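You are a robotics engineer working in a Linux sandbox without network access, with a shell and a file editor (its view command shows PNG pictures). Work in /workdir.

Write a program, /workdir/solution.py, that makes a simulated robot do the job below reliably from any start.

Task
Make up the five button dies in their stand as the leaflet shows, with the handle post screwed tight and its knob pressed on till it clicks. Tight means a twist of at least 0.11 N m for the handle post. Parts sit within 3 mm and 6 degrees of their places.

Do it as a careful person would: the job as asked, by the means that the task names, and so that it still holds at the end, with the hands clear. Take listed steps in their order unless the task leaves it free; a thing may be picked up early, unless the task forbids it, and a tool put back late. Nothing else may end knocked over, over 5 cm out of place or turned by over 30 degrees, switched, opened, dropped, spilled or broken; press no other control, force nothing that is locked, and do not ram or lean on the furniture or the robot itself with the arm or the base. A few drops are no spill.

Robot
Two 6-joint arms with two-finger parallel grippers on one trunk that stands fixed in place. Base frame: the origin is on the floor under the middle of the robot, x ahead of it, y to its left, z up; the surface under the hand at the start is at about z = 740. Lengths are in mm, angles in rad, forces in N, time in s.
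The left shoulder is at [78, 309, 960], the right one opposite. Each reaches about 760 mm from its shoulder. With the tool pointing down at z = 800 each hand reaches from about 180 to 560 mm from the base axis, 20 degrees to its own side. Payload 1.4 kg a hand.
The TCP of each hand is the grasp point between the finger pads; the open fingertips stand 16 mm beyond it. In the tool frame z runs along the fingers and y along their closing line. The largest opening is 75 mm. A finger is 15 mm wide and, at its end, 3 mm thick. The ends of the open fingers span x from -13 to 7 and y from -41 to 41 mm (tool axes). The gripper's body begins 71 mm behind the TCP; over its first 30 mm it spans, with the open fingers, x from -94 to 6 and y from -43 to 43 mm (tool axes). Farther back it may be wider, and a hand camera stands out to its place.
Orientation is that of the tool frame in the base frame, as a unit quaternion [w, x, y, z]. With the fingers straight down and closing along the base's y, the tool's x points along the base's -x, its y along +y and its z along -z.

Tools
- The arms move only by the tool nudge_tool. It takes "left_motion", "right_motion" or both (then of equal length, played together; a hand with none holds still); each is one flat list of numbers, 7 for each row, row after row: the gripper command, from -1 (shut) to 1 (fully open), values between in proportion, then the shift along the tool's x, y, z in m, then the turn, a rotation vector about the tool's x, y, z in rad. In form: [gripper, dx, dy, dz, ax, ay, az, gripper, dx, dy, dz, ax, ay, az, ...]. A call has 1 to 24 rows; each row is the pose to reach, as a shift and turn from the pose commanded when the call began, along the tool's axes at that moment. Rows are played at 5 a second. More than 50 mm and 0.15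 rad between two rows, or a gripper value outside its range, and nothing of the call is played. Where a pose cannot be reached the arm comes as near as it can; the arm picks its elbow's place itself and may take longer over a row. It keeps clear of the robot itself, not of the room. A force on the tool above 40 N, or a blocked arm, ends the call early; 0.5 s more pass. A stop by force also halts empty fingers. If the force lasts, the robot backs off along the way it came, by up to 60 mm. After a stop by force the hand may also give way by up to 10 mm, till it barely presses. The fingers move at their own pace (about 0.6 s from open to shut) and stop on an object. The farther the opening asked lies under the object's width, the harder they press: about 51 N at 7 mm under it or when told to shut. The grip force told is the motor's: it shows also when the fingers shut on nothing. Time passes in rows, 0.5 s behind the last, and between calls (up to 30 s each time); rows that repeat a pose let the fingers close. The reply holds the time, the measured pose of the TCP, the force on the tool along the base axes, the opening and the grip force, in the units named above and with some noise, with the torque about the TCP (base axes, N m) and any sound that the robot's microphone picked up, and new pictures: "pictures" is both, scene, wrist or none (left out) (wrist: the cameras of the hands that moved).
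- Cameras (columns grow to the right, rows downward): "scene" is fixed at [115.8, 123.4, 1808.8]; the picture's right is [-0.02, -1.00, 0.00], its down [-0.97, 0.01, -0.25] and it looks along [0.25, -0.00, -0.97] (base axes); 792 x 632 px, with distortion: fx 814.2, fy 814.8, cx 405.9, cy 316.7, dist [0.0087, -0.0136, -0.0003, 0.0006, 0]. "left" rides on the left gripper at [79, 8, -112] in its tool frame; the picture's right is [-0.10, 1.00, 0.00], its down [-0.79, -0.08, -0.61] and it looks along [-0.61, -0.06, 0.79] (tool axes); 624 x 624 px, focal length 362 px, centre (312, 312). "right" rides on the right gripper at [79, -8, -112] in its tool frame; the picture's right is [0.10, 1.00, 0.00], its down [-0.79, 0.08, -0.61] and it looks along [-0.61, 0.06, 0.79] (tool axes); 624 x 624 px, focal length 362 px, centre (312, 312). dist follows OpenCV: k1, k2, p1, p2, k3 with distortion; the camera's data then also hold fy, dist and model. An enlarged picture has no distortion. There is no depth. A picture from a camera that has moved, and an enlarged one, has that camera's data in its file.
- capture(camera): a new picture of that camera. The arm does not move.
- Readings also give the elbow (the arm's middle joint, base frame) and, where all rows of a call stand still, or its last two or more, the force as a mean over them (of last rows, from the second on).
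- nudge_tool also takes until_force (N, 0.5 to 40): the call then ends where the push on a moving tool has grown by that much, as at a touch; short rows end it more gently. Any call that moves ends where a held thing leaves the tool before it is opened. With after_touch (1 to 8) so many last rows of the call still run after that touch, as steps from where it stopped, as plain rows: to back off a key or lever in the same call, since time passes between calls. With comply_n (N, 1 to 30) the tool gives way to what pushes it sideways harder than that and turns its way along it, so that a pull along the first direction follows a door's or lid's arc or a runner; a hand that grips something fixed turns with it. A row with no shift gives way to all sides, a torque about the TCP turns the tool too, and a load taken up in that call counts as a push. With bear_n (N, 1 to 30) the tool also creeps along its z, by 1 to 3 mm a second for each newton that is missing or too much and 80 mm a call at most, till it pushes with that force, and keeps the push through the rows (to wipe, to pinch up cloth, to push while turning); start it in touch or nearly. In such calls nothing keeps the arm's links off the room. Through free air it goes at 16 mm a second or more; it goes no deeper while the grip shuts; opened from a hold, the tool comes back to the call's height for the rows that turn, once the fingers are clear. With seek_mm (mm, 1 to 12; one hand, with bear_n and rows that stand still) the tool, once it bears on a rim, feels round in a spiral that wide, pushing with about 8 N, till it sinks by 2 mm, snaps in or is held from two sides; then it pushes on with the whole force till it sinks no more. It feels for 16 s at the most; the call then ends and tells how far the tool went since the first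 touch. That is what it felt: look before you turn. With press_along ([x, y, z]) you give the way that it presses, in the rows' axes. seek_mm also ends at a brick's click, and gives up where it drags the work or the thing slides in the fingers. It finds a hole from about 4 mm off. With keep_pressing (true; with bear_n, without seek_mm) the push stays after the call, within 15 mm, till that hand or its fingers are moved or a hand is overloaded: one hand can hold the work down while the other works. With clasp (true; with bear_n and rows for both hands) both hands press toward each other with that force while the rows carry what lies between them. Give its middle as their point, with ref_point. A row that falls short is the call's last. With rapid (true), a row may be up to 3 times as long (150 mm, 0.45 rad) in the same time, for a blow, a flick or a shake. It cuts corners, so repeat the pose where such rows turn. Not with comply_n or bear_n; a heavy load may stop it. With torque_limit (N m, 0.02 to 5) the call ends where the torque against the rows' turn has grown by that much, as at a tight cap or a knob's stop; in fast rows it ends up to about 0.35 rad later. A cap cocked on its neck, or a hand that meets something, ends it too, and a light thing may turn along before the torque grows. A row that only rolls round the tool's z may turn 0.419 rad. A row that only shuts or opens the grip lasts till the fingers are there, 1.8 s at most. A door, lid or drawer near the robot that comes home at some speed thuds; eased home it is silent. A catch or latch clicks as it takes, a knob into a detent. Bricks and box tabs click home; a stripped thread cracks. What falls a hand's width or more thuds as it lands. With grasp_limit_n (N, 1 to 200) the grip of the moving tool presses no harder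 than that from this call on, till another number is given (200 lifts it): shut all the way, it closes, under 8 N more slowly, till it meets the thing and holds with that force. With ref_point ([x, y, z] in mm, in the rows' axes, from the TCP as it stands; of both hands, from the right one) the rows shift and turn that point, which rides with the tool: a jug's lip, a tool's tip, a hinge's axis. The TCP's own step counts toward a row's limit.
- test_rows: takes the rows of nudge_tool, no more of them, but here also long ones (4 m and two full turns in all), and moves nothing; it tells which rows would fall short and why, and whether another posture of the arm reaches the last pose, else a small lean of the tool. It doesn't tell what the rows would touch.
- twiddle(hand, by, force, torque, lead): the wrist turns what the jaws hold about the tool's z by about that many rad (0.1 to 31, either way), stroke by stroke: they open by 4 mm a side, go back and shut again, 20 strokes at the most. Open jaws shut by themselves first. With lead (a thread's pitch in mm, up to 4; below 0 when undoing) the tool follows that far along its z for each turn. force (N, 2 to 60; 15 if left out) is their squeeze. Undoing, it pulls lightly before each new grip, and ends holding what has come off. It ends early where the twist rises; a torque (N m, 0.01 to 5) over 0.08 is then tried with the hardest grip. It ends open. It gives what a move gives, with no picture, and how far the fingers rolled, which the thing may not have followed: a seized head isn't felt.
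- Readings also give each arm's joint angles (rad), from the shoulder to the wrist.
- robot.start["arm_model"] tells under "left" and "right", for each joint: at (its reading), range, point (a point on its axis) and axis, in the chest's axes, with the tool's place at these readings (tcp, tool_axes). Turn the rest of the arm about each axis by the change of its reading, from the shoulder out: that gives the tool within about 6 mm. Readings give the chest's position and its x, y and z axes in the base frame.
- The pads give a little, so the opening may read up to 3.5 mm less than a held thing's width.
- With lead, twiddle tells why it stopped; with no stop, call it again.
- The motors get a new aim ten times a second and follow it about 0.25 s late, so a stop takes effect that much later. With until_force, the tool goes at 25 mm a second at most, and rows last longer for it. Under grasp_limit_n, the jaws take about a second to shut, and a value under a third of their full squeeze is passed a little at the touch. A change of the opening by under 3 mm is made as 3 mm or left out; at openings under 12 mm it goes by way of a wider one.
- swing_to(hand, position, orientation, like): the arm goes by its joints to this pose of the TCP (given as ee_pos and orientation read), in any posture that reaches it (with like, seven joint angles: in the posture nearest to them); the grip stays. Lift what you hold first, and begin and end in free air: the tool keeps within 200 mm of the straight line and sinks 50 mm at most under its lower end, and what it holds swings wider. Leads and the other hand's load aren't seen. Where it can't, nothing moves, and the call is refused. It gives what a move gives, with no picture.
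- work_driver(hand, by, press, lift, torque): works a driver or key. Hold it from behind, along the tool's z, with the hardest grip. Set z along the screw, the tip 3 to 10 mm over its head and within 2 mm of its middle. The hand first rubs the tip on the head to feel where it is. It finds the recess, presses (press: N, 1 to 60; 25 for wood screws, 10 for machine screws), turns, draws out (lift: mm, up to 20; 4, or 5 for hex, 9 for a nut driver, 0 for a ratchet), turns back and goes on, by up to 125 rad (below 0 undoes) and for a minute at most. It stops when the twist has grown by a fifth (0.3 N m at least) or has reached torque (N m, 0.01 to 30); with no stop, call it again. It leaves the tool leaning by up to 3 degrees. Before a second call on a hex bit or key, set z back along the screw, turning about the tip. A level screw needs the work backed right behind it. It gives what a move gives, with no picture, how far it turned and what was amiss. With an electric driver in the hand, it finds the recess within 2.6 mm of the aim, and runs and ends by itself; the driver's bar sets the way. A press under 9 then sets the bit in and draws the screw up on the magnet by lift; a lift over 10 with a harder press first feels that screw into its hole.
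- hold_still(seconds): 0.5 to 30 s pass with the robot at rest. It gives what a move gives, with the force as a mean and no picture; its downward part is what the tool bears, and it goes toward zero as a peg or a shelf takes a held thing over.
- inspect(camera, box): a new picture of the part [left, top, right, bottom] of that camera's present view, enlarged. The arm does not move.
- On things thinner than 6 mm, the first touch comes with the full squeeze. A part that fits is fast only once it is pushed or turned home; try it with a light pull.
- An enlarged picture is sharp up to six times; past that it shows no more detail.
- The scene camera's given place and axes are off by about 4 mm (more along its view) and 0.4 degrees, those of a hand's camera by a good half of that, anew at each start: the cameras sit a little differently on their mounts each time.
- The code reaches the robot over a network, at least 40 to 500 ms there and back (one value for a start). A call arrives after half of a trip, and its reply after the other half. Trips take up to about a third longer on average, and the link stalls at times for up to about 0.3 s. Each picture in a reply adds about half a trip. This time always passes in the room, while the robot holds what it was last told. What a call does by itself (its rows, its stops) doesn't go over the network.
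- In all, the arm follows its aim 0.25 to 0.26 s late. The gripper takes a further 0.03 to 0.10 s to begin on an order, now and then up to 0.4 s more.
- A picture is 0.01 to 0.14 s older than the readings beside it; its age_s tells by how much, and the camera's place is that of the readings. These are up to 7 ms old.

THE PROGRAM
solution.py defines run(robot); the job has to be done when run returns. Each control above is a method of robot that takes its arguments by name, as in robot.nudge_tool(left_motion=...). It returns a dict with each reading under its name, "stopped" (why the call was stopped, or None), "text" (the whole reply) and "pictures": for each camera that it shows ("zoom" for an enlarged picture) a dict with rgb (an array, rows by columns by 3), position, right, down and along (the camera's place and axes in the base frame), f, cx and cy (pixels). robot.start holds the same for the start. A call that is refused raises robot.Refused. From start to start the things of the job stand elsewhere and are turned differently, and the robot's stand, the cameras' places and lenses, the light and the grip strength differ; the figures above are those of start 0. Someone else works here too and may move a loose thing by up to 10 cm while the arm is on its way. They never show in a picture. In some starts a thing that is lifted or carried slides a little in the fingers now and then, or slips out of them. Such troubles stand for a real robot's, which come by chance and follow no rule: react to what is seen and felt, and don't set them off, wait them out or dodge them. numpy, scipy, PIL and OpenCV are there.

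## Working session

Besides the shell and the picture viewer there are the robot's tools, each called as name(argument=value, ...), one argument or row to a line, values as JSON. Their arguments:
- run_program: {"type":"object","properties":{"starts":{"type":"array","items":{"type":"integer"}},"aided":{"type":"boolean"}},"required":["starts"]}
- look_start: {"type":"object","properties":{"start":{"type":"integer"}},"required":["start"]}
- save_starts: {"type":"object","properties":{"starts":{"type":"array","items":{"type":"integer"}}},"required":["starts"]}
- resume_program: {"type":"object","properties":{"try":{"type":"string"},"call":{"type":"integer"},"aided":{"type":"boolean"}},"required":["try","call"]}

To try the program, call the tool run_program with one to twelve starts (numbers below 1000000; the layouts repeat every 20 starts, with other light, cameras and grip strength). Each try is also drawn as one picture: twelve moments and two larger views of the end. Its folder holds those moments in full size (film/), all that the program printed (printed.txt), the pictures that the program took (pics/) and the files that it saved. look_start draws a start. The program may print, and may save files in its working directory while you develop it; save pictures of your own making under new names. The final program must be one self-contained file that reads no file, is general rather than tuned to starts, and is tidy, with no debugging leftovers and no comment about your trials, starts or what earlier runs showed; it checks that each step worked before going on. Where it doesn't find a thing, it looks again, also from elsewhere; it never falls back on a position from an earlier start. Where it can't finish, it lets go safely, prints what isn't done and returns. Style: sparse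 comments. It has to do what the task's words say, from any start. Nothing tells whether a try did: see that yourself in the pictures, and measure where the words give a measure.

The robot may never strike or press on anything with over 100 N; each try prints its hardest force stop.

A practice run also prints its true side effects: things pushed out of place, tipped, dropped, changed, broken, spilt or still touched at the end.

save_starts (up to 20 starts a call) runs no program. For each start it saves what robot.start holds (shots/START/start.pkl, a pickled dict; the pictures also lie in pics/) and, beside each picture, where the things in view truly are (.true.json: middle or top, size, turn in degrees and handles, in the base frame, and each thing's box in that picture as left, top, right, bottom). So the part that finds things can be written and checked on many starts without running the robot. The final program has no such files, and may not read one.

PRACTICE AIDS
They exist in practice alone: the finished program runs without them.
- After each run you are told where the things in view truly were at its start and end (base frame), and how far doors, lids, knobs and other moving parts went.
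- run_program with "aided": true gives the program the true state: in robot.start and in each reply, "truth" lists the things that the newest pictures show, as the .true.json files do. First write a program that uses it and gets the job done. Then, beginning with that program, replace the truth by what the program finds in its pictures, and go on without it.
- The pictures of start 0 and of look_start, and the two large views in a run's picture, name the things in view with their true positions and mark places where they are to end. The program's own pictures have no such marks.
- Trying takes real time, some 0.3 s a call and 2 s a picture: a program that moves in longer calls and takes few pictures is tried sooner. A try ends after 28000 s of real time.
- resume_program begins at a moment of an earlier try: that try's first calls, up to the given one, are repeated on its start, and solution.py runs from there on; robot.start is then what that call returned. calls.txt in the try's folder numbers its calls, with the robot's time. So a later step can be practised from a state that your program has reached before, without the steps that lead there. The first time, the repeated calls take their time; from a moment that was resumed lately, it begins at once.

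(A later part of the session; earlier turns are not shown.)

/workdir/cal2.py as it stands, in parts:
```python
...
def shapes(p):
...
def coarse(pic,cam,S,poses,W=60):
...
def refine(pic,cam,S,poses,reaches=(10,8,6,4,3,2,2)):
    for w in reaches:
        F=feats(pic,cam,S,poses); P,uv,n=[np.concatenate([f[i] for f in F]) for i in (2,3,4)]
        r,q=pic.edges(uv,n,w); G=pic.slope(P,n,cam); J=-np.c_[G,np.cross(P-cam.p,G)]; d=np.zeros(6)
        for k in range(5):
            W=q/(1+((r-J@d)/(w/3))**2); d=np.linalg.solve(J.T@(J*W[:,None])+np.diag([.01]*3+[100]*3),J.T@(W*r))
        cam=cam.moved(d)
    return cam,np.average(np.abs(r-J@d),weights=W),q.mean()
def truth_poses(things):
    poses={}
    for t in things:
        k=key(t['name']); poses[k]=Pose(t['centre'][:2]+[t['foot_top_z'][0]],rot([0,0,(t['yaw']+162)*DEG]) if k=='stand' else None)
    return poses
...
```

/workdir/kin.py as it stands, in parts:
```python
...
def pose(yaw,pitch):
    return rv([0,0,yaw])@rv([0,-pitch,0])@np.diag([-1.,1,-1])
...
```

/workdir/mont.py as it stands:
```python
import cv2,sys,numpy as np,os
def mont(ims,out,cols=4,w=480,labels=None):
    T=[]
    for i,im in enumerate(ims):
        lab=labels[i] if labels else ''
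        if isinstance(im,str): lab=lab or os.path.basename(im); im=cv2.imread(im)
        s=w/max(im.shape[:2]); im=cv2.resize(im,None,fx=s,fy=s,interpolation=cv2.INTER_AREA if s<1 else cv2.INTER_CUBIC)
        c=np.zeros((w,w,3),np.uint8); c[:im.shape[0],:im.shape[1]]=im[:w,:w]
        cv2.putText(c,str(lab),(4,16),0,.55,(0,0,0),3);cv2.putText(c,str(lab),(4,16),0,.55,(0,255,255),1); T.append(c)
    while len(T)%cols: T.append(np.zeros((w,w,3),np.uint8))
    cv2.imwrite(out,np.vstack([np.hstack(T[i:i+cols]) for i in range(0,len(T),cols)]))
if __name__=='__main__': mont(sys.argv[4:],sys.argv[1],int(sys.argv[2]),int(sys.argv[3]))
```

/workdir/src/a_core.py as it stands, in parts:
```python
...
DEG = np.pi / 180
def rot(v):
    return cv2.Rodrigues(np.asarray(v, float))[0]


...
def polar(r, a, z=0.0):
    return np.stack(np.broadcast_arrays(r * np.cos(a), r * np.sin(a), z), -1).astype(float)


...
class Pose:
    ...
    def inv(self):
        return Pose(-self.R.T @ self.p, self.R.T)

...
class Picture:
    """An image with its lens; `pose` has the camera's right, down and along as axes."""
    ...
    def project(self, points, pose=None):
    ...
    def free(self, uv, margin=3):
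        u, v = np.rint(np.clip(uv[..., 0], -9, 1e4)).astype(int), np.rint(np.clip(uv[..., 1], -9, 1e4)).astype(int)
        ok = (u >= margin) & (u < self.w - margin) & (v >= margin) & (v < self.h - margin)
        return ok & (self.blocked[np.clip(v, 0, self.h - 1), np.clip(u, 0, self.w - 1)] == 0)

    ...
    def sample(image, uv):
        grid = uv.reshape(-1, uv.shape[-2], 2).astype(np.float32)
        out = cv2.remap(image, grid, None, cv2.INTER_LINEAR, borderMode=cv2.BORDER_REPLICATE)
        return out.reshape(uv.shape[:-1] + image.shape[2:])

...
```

View /workdir/v/a.png

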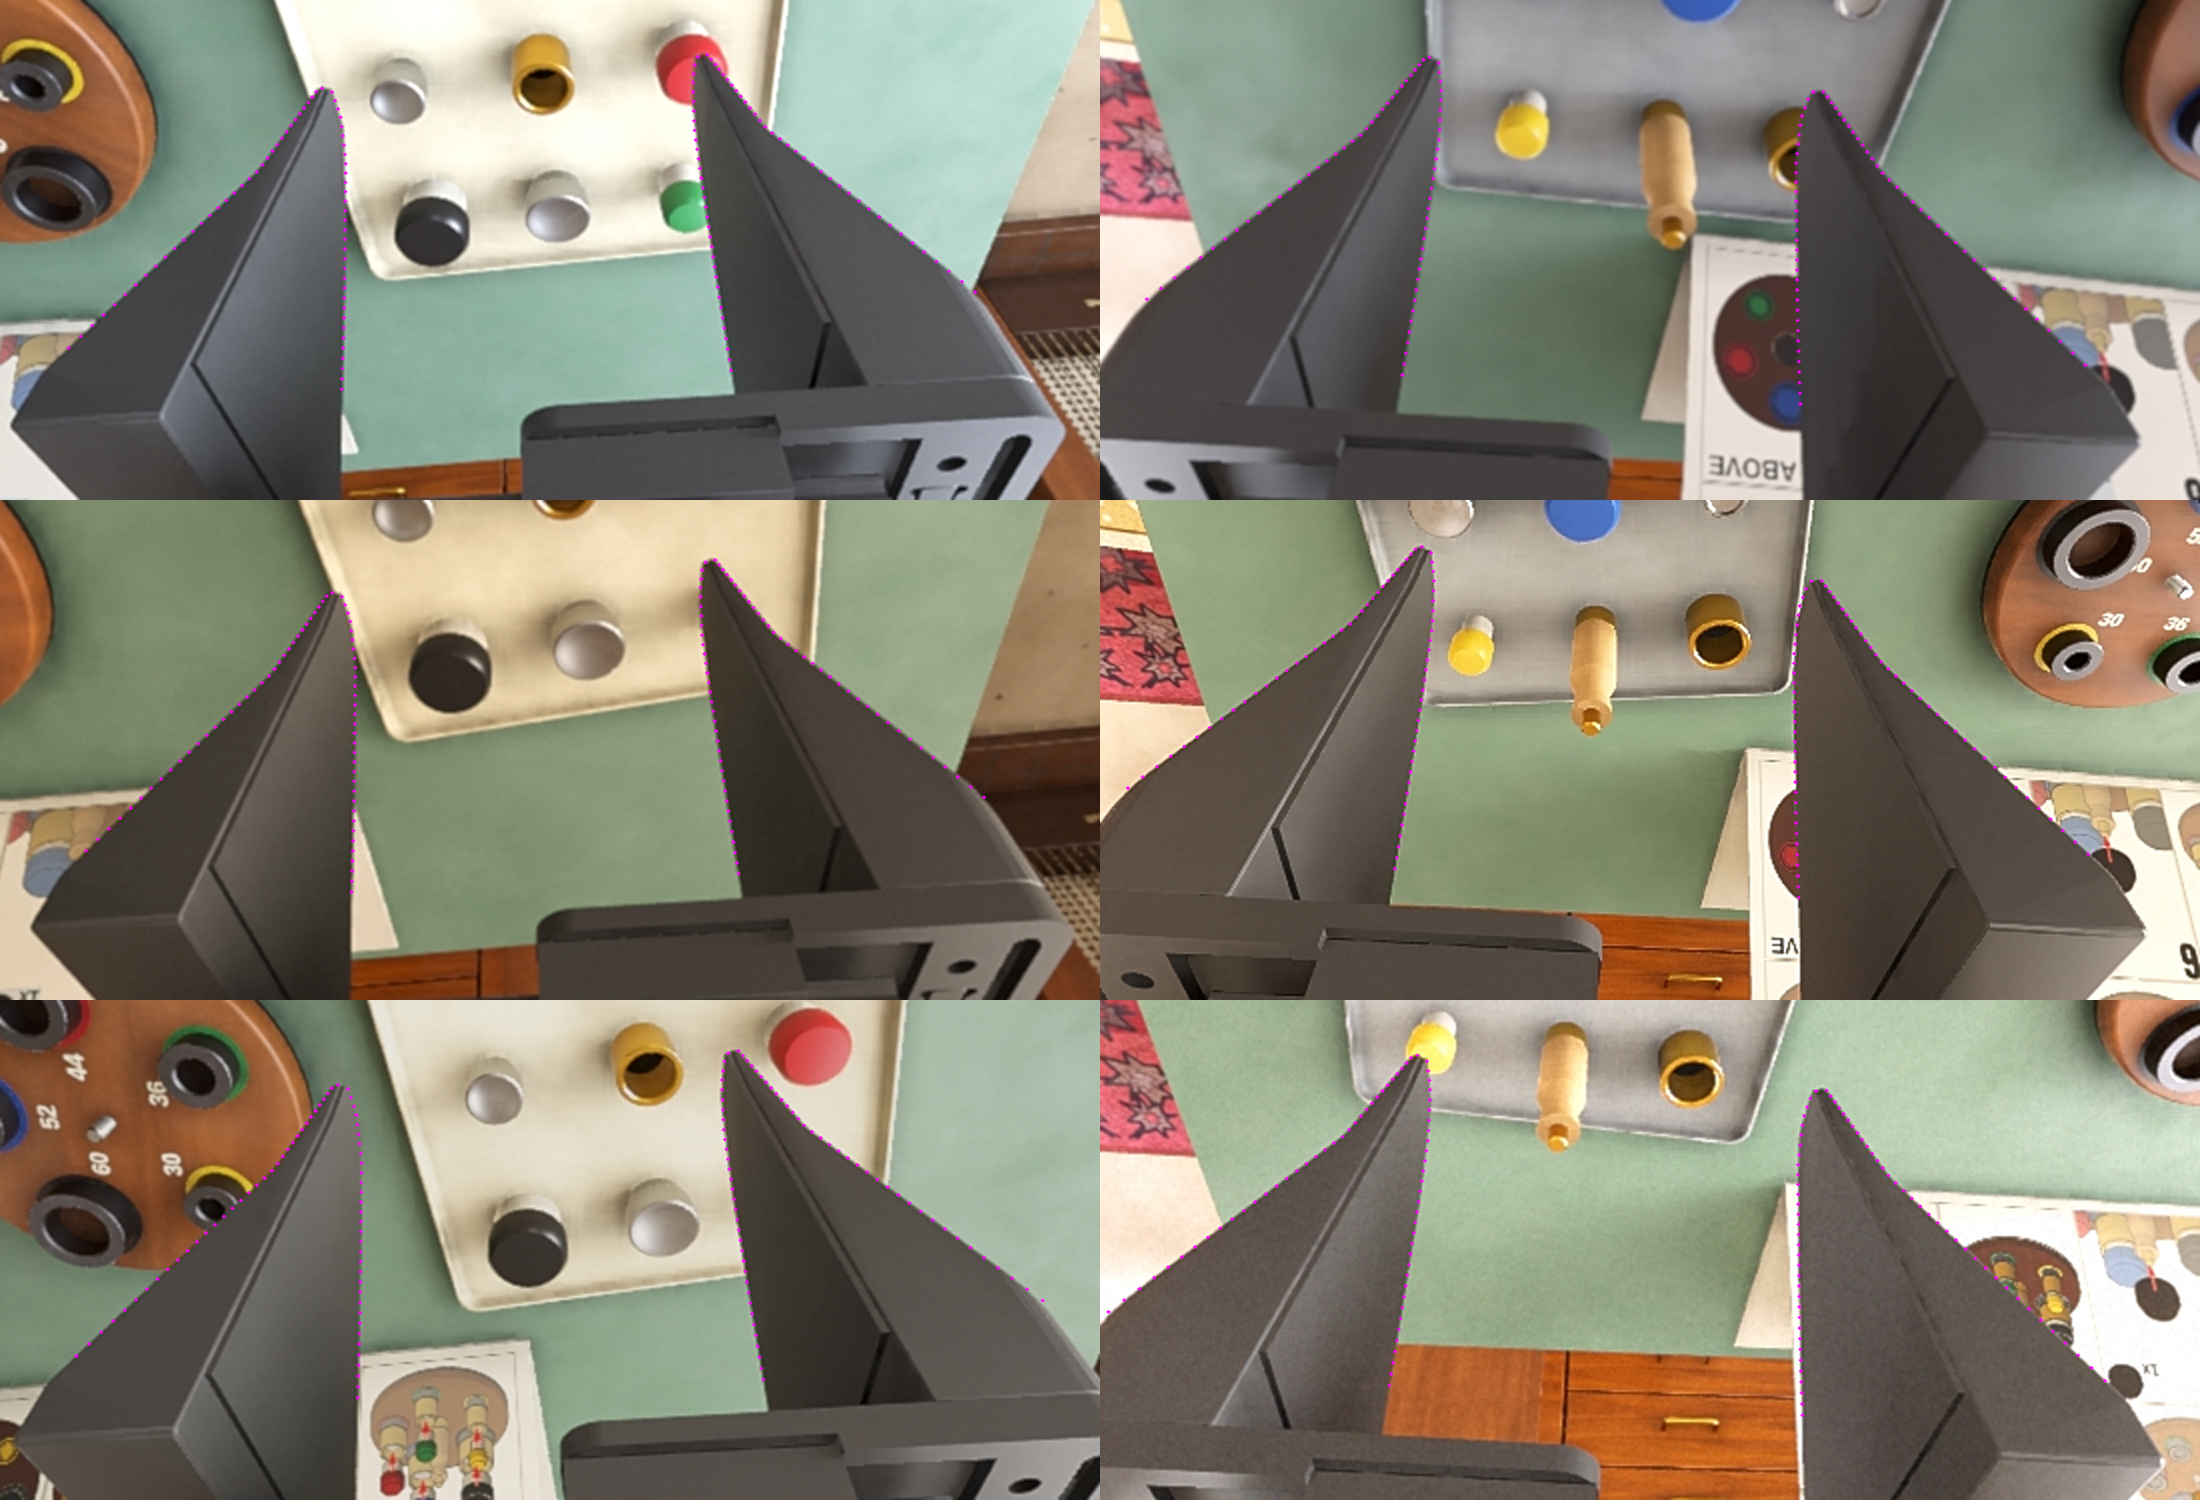

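```bash
cd /workdir && sed -i 's/^V=np.array(.*/V=np.array([(7.3,23.3,-52.6),(6.5,7.4,-12.3),(6,2.6,15.5),(5,.5,16),(-1.8,.5,16.5),(-9.5,0,10),(-31,1.1,-14),(-50,2,-40)],float)/' m2.py && OPENBLAS_NUM_THREADS=1 python3 m2.py | tail -22 | head -10; cat > m3.py <<'E'
exec(open('cal2.py').read().split("if __name__")[0])
par=pickle.load(open('cal2.pkl','rb')); print({k:round(float(v),2) for k,v in par.items()}); par.update(sock=38,oc=.6,R=64.1,top=24.2,cham=-1.6,cd=1.1,h_z1=60,h_r2=9,h_z2=74); S=shapes(par)
mask=np.zeros((624,624),np.uint8)
for poly in ([(200,250),(228,250),(230,470),(30,470)],[(388,245),(420,245),(600,440),(405,440)],[(0,420),(624,420),(624,624),(0,624)]): cv2.fillPoly(mask,[np.array(poly)],1)
OUT={}
for i in range(20):
    st=pickle.load(open(f'shots/{i}/start.pkl','rb')); T={}
    for c in ('scene','left','right'):
        for t in json.load(open(f'shots/{i}/pics/000_{c}.true.json'))['things']: T[t['name']]=t
    poses=truth_poses(T.values())
    for c in ('scene','left','right'):
        pic=Picture(st['pictures'][c])
        if c!='scene': pic.blocked=mask
        cam=coarse(pic,pic.pose,S,poses,60 if c!='scene' else 15); cam,e,q=refine(pic,cam,S,poses,(8,6,4,3,2,2) if c!='scene' else (3,2,2))
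        OUT[i,c]=(cam.p,cam.R,e,q)
    OUT[i]={k:(p.p,p.R) for k,p in poses.items()}
    print(i,len(poses),[(round(OUT[i,c][2],2),round(OUT[i,c][3],2)) for c in ('scene','left','right')])
pickle.dump(OUT,open('m3.pkl','wb'))
E
OPENBLAS_NUM_THREADS=1 python3 m3.py | sed 's/np.float..//g'
```

```text
5 0.14756847911175724 0.20103637152481804
6 0.144298744076352 0.19679407742015909
7 0.1422006465989058 0.19455695986301655
8 0.14176334208070865 0.19489625751870263
[[  7.68  23.46 -52.53]
 [  6.84   7.37 -11.61]
 [  6.58   2.63  15.98]
 [  5.27   0.5   16.78]
 [ -4.8    0.48  16.86]
 [-15.35   0.23   4.34]
{'R': 64.16, 'top': 24.1, 'sock': 37.44, 'ring': 8.58, 'od': 5.02, 'cham': -1.67, 'bore': -2.68, 'cd': 0.63, 'oc': -0.01, 'studr': 3.78, 'studz': 37.07, 'disc': 97.0, 'dc': 2.26, 'dcz': 2.24, 'D0': 37.99, 'D1': 33.01, 'D2': 27.98, 'D3': 23.0, 'D4': 19.02, 'a_stem': -3.01, 'a_z': 11.85, 'a_c': 0.98, 'a_cz': 1.09, 'a_h': 28.0, 'a_in': 0.99, 's_od': 4.18, 's_c': 0.53, 's_h': 29.97, 's_in': 1.35, 's_b': 0.36, 's_cz': 1.17, 'p_b': -0.03, 'p_z': 19.95, 'p_r': 3.01, 'p_z2': 32.98, 'p_t': 0.01, 'p_h': 36.99, 'h_f': 12.8, 'h_fz': 15.15, 'h_r': 13.08, 'h_z1': 63.89, 'h_r2': 9.92, 'h_z2': 77.78, 'h_r3': 11.13, 'h_z3': 88.2, 'h_p': 4.99, 'h_h': 100.0}
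0 16 [((0.42), (0.82)), ((0.44), (0.81)), ((0.46), (0.83))]
1 16 [((0.39), (0.8)), ((0.44), (0.81)), ((0.4), (0.87))]
2 16 [((0.4), (0.65)), ((0.39), (0.84)), ((0.4), (0.88))]
3 16 [((0.37), (0.83)), ((0.41), (0.85)), ((0.43), (0.86))]
4 16 [((0.41), (0.8)), ((0.41), (0.8)), ((0.38), (0.86))]
5 16 [((0.37), (0.72)), ((0.35), (0.86)), ((0.4), (0.89))]
6 16 [((0.37), (0.82)), ((0.41), (0.85)), ((0.44), (0.81))]
7 16 [((0.36), (0.86)), ((0.41), (0.83)), ((0.43), (0.8))]
8 16 [((0.42), (0.66)), ((0.36), (0.86)), ((0.44), (0.82))]
9 16 [((0.36), (0.81)), ((0.41), (0.85)), ((0.39), (0.86))]
10 16 [((0.39), (0.81)), ((0.41), (0.79)), ((0.46), (0.84))]
11 16 [((0.38), (0.81)), ((0.36), (0.85)), ((0.4), (0.81))]
12 16 [((0.38), (0.8)), ((0.39), (0.81)), ((0.36), (0.86))]
13 16 [((0.38), (0.84)), ((0.41), (0.85)), ((0.43), (0.84))]
14 16 [((0.39), (0.88)), ((0.52), (0.54)), ((0.43), (0.85))]
15 16 [((0.39), (0.62)), ((0.36), (0.85)), ((0.42), (0.87))]
16 16 [((0.4), (0.88)), ((0.37), (0.83)), ((0.43), (0.84))]
17 16 [((0.38), (0.84)), ((0.47), (0.8)), ((0.45), (0.81))]
18 16 [((0.4), (0.83)), ((0.34), (0.86)), ((0.44), (0.86))]
19 16 [((0.42), (0.63)), ((0.38), (0.88)), ((0.39), (0.81))]
```

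```bash
cd /workdir && OPENBLAS_NUM_THREADS=1 python3 m2.py | tail -18 | head -8; cat > m4.py <<'E'
exec(open('src/a_core.py').read())
import pickle
from mont import mont
np.set_printoptions(suppress=True,linewidth=200,precision=2)
O=pickle.load(open('m3.pkl','rb'))
ims=[]
for i,c in ((1,'left'),(1,'right'),(12,'left'),(12,'right')):
    st=pickle.load(open(f'shots/{i}/start.pkl','rb')); p=Picture(st['pictures'][c]); p.pose=Pose(*O[i,c][:2]); P=O[i]
    if c=='left': ctr=P['s3'][0]; d=P['a0'][0]-P['s1'][0]
    else: ctr=P['p1'][0]; d=P['p1'][0]-P['s0'][0]
    F=Pose([ctr[0],ctr[1],740],rot([0,0,np.arctan2(d[1],d[0])])); print(F.inv()(p.pose.p))
    for z in (752,):
        g=np.stack(np.meshgrid(np.arange(-160,160,1/3.),np.arange(-160,160,1/3.),indexing='ij'),-1)
        im=p.sample(p.rgb,p.project(F(np.dstack([g,np.full(g.shape[:2],z-740)]))))[:,:,::-1].astype(np.uint8).copy()
        for a,b in ((143,116),):
            for sx in (1,-1):
                for t in range(-150,151,10):
                    cv2.circle(im,(int((t+160)*3),int((sx*a+160)*3)),1,(0,0,255),-1); cv2.circle(im,(int((sx*b+160)*3),int((t+160)*3)),1,(0,0,255),-1)
        ims.append(im)
mont(ims,'v/a.png',2,960)
E
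python3 m4.py
```

```text
[[  7.68  23.46 -52.53]
 [  6.84   7.37 -11.61]
 [  6.58   2.63  15.98]
 [  5.27   0.5   16.78]
 [ -4.8    0.48  16.86]
 [-15.35   0.23   4.34]
 [-31.07   1.17 -13.21]
 [-51.79   2.32 -38.53]]
[-125.73   -6.44  340.87]
[-159.16   26.73  381.41]
[-225.43   50.44  337.74]
[-240.97   -1.94  344.11]
```

View /workdir/v/a.png

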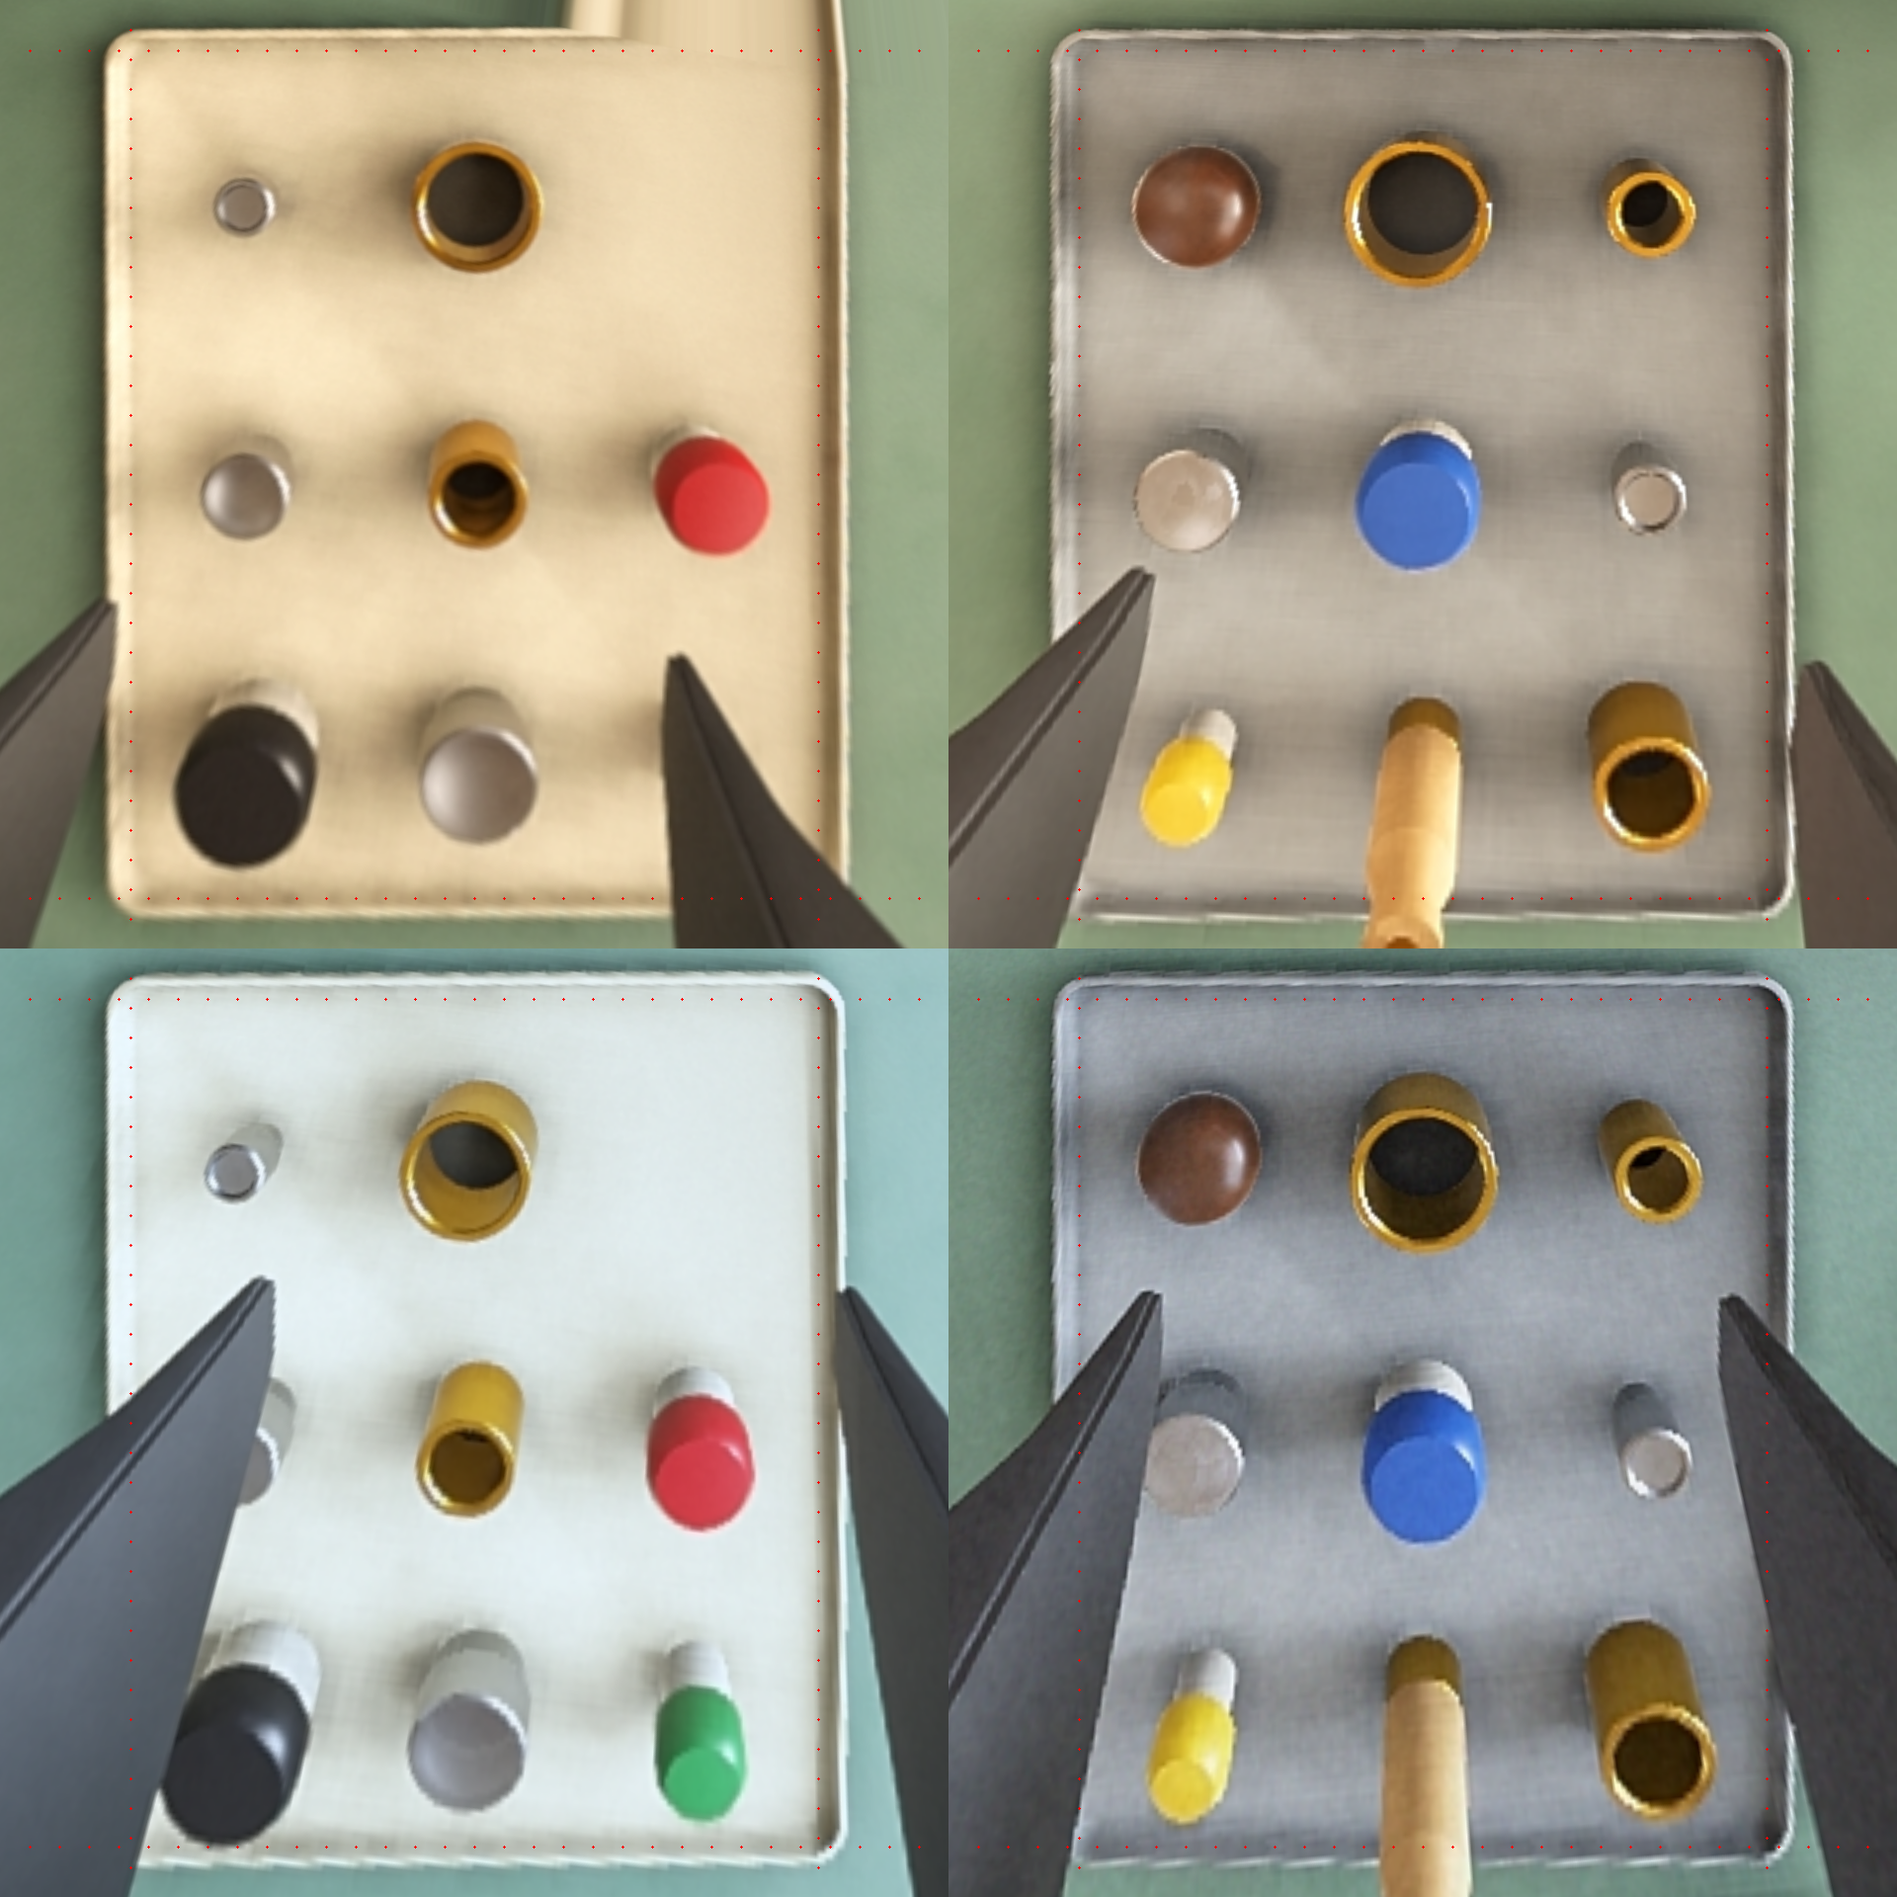

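```bash
cd /workdir && cat > m5.py <<'E'
exec(open('src/a_core.py').read())
import pickle
np.set_printoptions(suppress=True,linewidth=200,precision=2)
O=pickle.load(open('m3.pkl','rb')); D=[38,33,28,23,19]
mask=np.zeros((624,624),np.uint8)
for poly in ([(200,250),(228,250),(230,470),(30,470)],[(388,245),(420,245),(600,440),(405,440)],[(0,420),(624,420),(624,624),(0,624)]): cv2.fillPoly(mask,[np.array(poly)],1)
C={}; a=np.arange(12)*np.pi/6
def feat(c): l=np.log(c+12.); return np.stack([l[...,0]-l[...,1],l[...,2]-l[...,1],l.mean(-1)],-1)
for i in range(20):
    st=pickle.load(open(f'shots/{i}/start.pkl','rb')); P={k:Pose(*v) for k,v in O[i].items()}
    for c in ('scene','left','right'):
        if O[i,c][3]<.75: continue
        p=Picture(st['pictures'][c]); p.pose=Pose(*O[i,c][:2])
        if c!='scene': p.blocked=mask
        F=feat(cv2.GaussianBlur(p.rgb,(0,0),.8))
        g=(F[...,0]<-.07)&(F[...,0]+F[...,1]<-.18)&(p.blocked==0)&(F[...,2]>4.2); ref=np.median(F[g],0); C.setdefault('ref',[]).append(ref)
        def add(n,W):
            uv=p.project(W); ok=p.free(uv)
            if ok.sum()>8: C.setdefault(n,[]).append(np.median(p.sample(F,uv[ok]),0)-ref)
        for k,ps in P.items():
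            if k=='stand':
                add('wood',ps(polar(90,a,24))); add('table',ps(polar(115,a,0)))
                for j in range(5): add('ring%d'%j,ps(polar(64.1,-j*72*DEG)+polar(D[j]/2+7,a,24))[np.argsort((ps(polar(64.1,-j*72*DEG)+polar(D[j]/2+7,a,24))-p.pose.p).__pow__(2).sum(1))[[0,0,1,1,2,2,3,3,4]]]); add('sock',ps(polar(64.1,-j*72*DEG)+polar(D[j]/2+2,a,38)))
            else:
                r=D[int(k[1])]/2
                if k[0]=='p': add(k,ps(polar(r*.6,a,37)))
                if k[0]=='a': add('steel',ps(polar(r*.6,a,28)))
                if k[0]=='s': add('brass',ps(polar(r+2.5,a,30)))
        d=P['p1'].p-P['s0'].p; T=Pose(P['p1'].p,rot([0,0,np.arctan2(d[1],d[0])]))
        if c=='right': add('knob',T([-96,-78,0]+polar(10,a,28))); add('post',T([96,0,0]+polar(4,a,50)))
        add('grey',T(polar(45,a))); add('cream',P['s3'](polar(45,a)))
for k,v in sorted(C.items()): v=np.array(v); print(k,len(v),*[np.percentile(v[:,j],[2,10,50,90,98]) for j in range(3)])
E
python3 m5.py
```

```text
Traceback (most recent call last):
  File "/workdir/m5.py", line 25, in <module>
    r=D[int(k[1])]/2
        ~~~^^^^^^
ValueError: invalid literal for int() with base 10: 'o'
```

```bash
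cd /workdir && sed -i "s/            else:/            elif k!='post':/" m5.py && python3 m5.py
```

```text
brass 157 [0.21 0.3  0.39 0.44 0.46] [-0.81 -0.72 -0.48 -0.36 -0.2 ] [-0.47 -0.34 -0.17  0.18  0.35]
cream 32 [0.13 0.15 0.19 0.21 0.21] [0.   0.02 0.05 0.1  0.13] [0.26 0.33 0.44 0.58 0.64]
grey 35 [0.13 0.14 0.15 0.17 0.17] [0.11 0.11 0.12 0.14 0.15] [-0.21 -0.03  0.09  0.15  0.17]
knob 16 [0.48 0.48 0.5  0.52 0.52] [-0.13 -0.13 -0.1  -0.1  -0.09] [-0.68 -0.63 -0.6  -0.54 -0.52]
p0 32 [0.17 0.19 0.22 0.24 0.25] [0.07 0.08 0.11 0.15 0.16] [-1.08 -1.05 -0.8  -0.3  -0.15]
p1 35 [-0.3  -0.28 -0.25 -0.21  0.2 ] [0.12 0.63 0.69 0.74 0.76] [-0.75 -0.37 -0.23 -0.17 -0.16]
p2 24 [0.23 0.25 0.81 1.29 1.36] [0.05 0.08 0.16 0.18 0.19] [-1.15 -0.88 -0.29  0.11  0.25]
p3 21 [-0.6  -0.57 -0.21  0.21  0.23] [-0.44 -0.38 -0.14  0.05  0.12] [-1.07 -0.82 -0.07  0.23  0.26]
p4 31 [0.13 0.17 0.24 0.32 0.35] [-1.07 -1.03 -0.7   0.1   0.13] [-0.99 -0.79  0.04  0.09  0.13]
post 20 [0.28 0.33 0.38 0.43 0.44] [-0.36 -0.34 -0.32 -0.27 -0.27] [-0.24 -0.16 -0.07  0.04  0.09]
ref 54 [-0.2  -0.19 -0.15 -0.1  -0.09] [-0.23 -0.2  -0.16 -0.09 -0.06] [4.78 4.92 5.07 5.22 5.35]
ring0 32 [0.28 0.31 0.38 0.44 0.45] [-0.08 -0.04  0.    0.06  0.09] [-1.33 -1.23 -1.   -0.82 -0.59]
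ring1 29 [-0.01  0.06  0.18  0.24  0.26] [0.37 0.44 0.51 0.64 0.72] [-0.87 -0.69 -0.54 -0.43 -0.32]
ring2 34 [0.72 0.88 1.02 1.23 1.32] [-0.08 -0.04  0.02  0.09  0.11] [-0.93 -0.85 -0.7  -0.5  -0.43]
ring3 37 [-0.27 -0.2  -0.08 -0.01  0.  ] [-0.41 -0.37 -0.29 -0.15 -0.08] [-0.77 -0.72 -0.56 -0.4  -0.32]
ring4 37 [0.24 0.27 0.34 0.37 0.39] [-0.94 -0.84 -0.68 -0.44 -0.33] [-0.36 -0.27 -0.14 -0.01  0.05]
sock 161 [0.13 0.14 0.22 0.27 0.28] [0.04 0.07 0.11 0.19 0.2 ] [-0.9  -0.71 -0.46  0.23  0.33]
steel 166 [0.14 0.17 0.2  0.23 0.25] [0.03 0.05 0.09 0.14 0.17] [-0.46 -0.21  0.05  0.41  0.57]
table 16 [-0.01 -0.01 -0.    0.01  0.01] [-0.01 -0.01 -0.    0.    0.01] [-0.25 -0.16 -0.11 -0.04 -0.02]
wood 19 [0.32 0.36 0.57 0.61 0.63] [-0.25 -0.25 -0.22 -0.03  0.03] [-0.41 -0.4  -0.32 -0.15  0.09]
```

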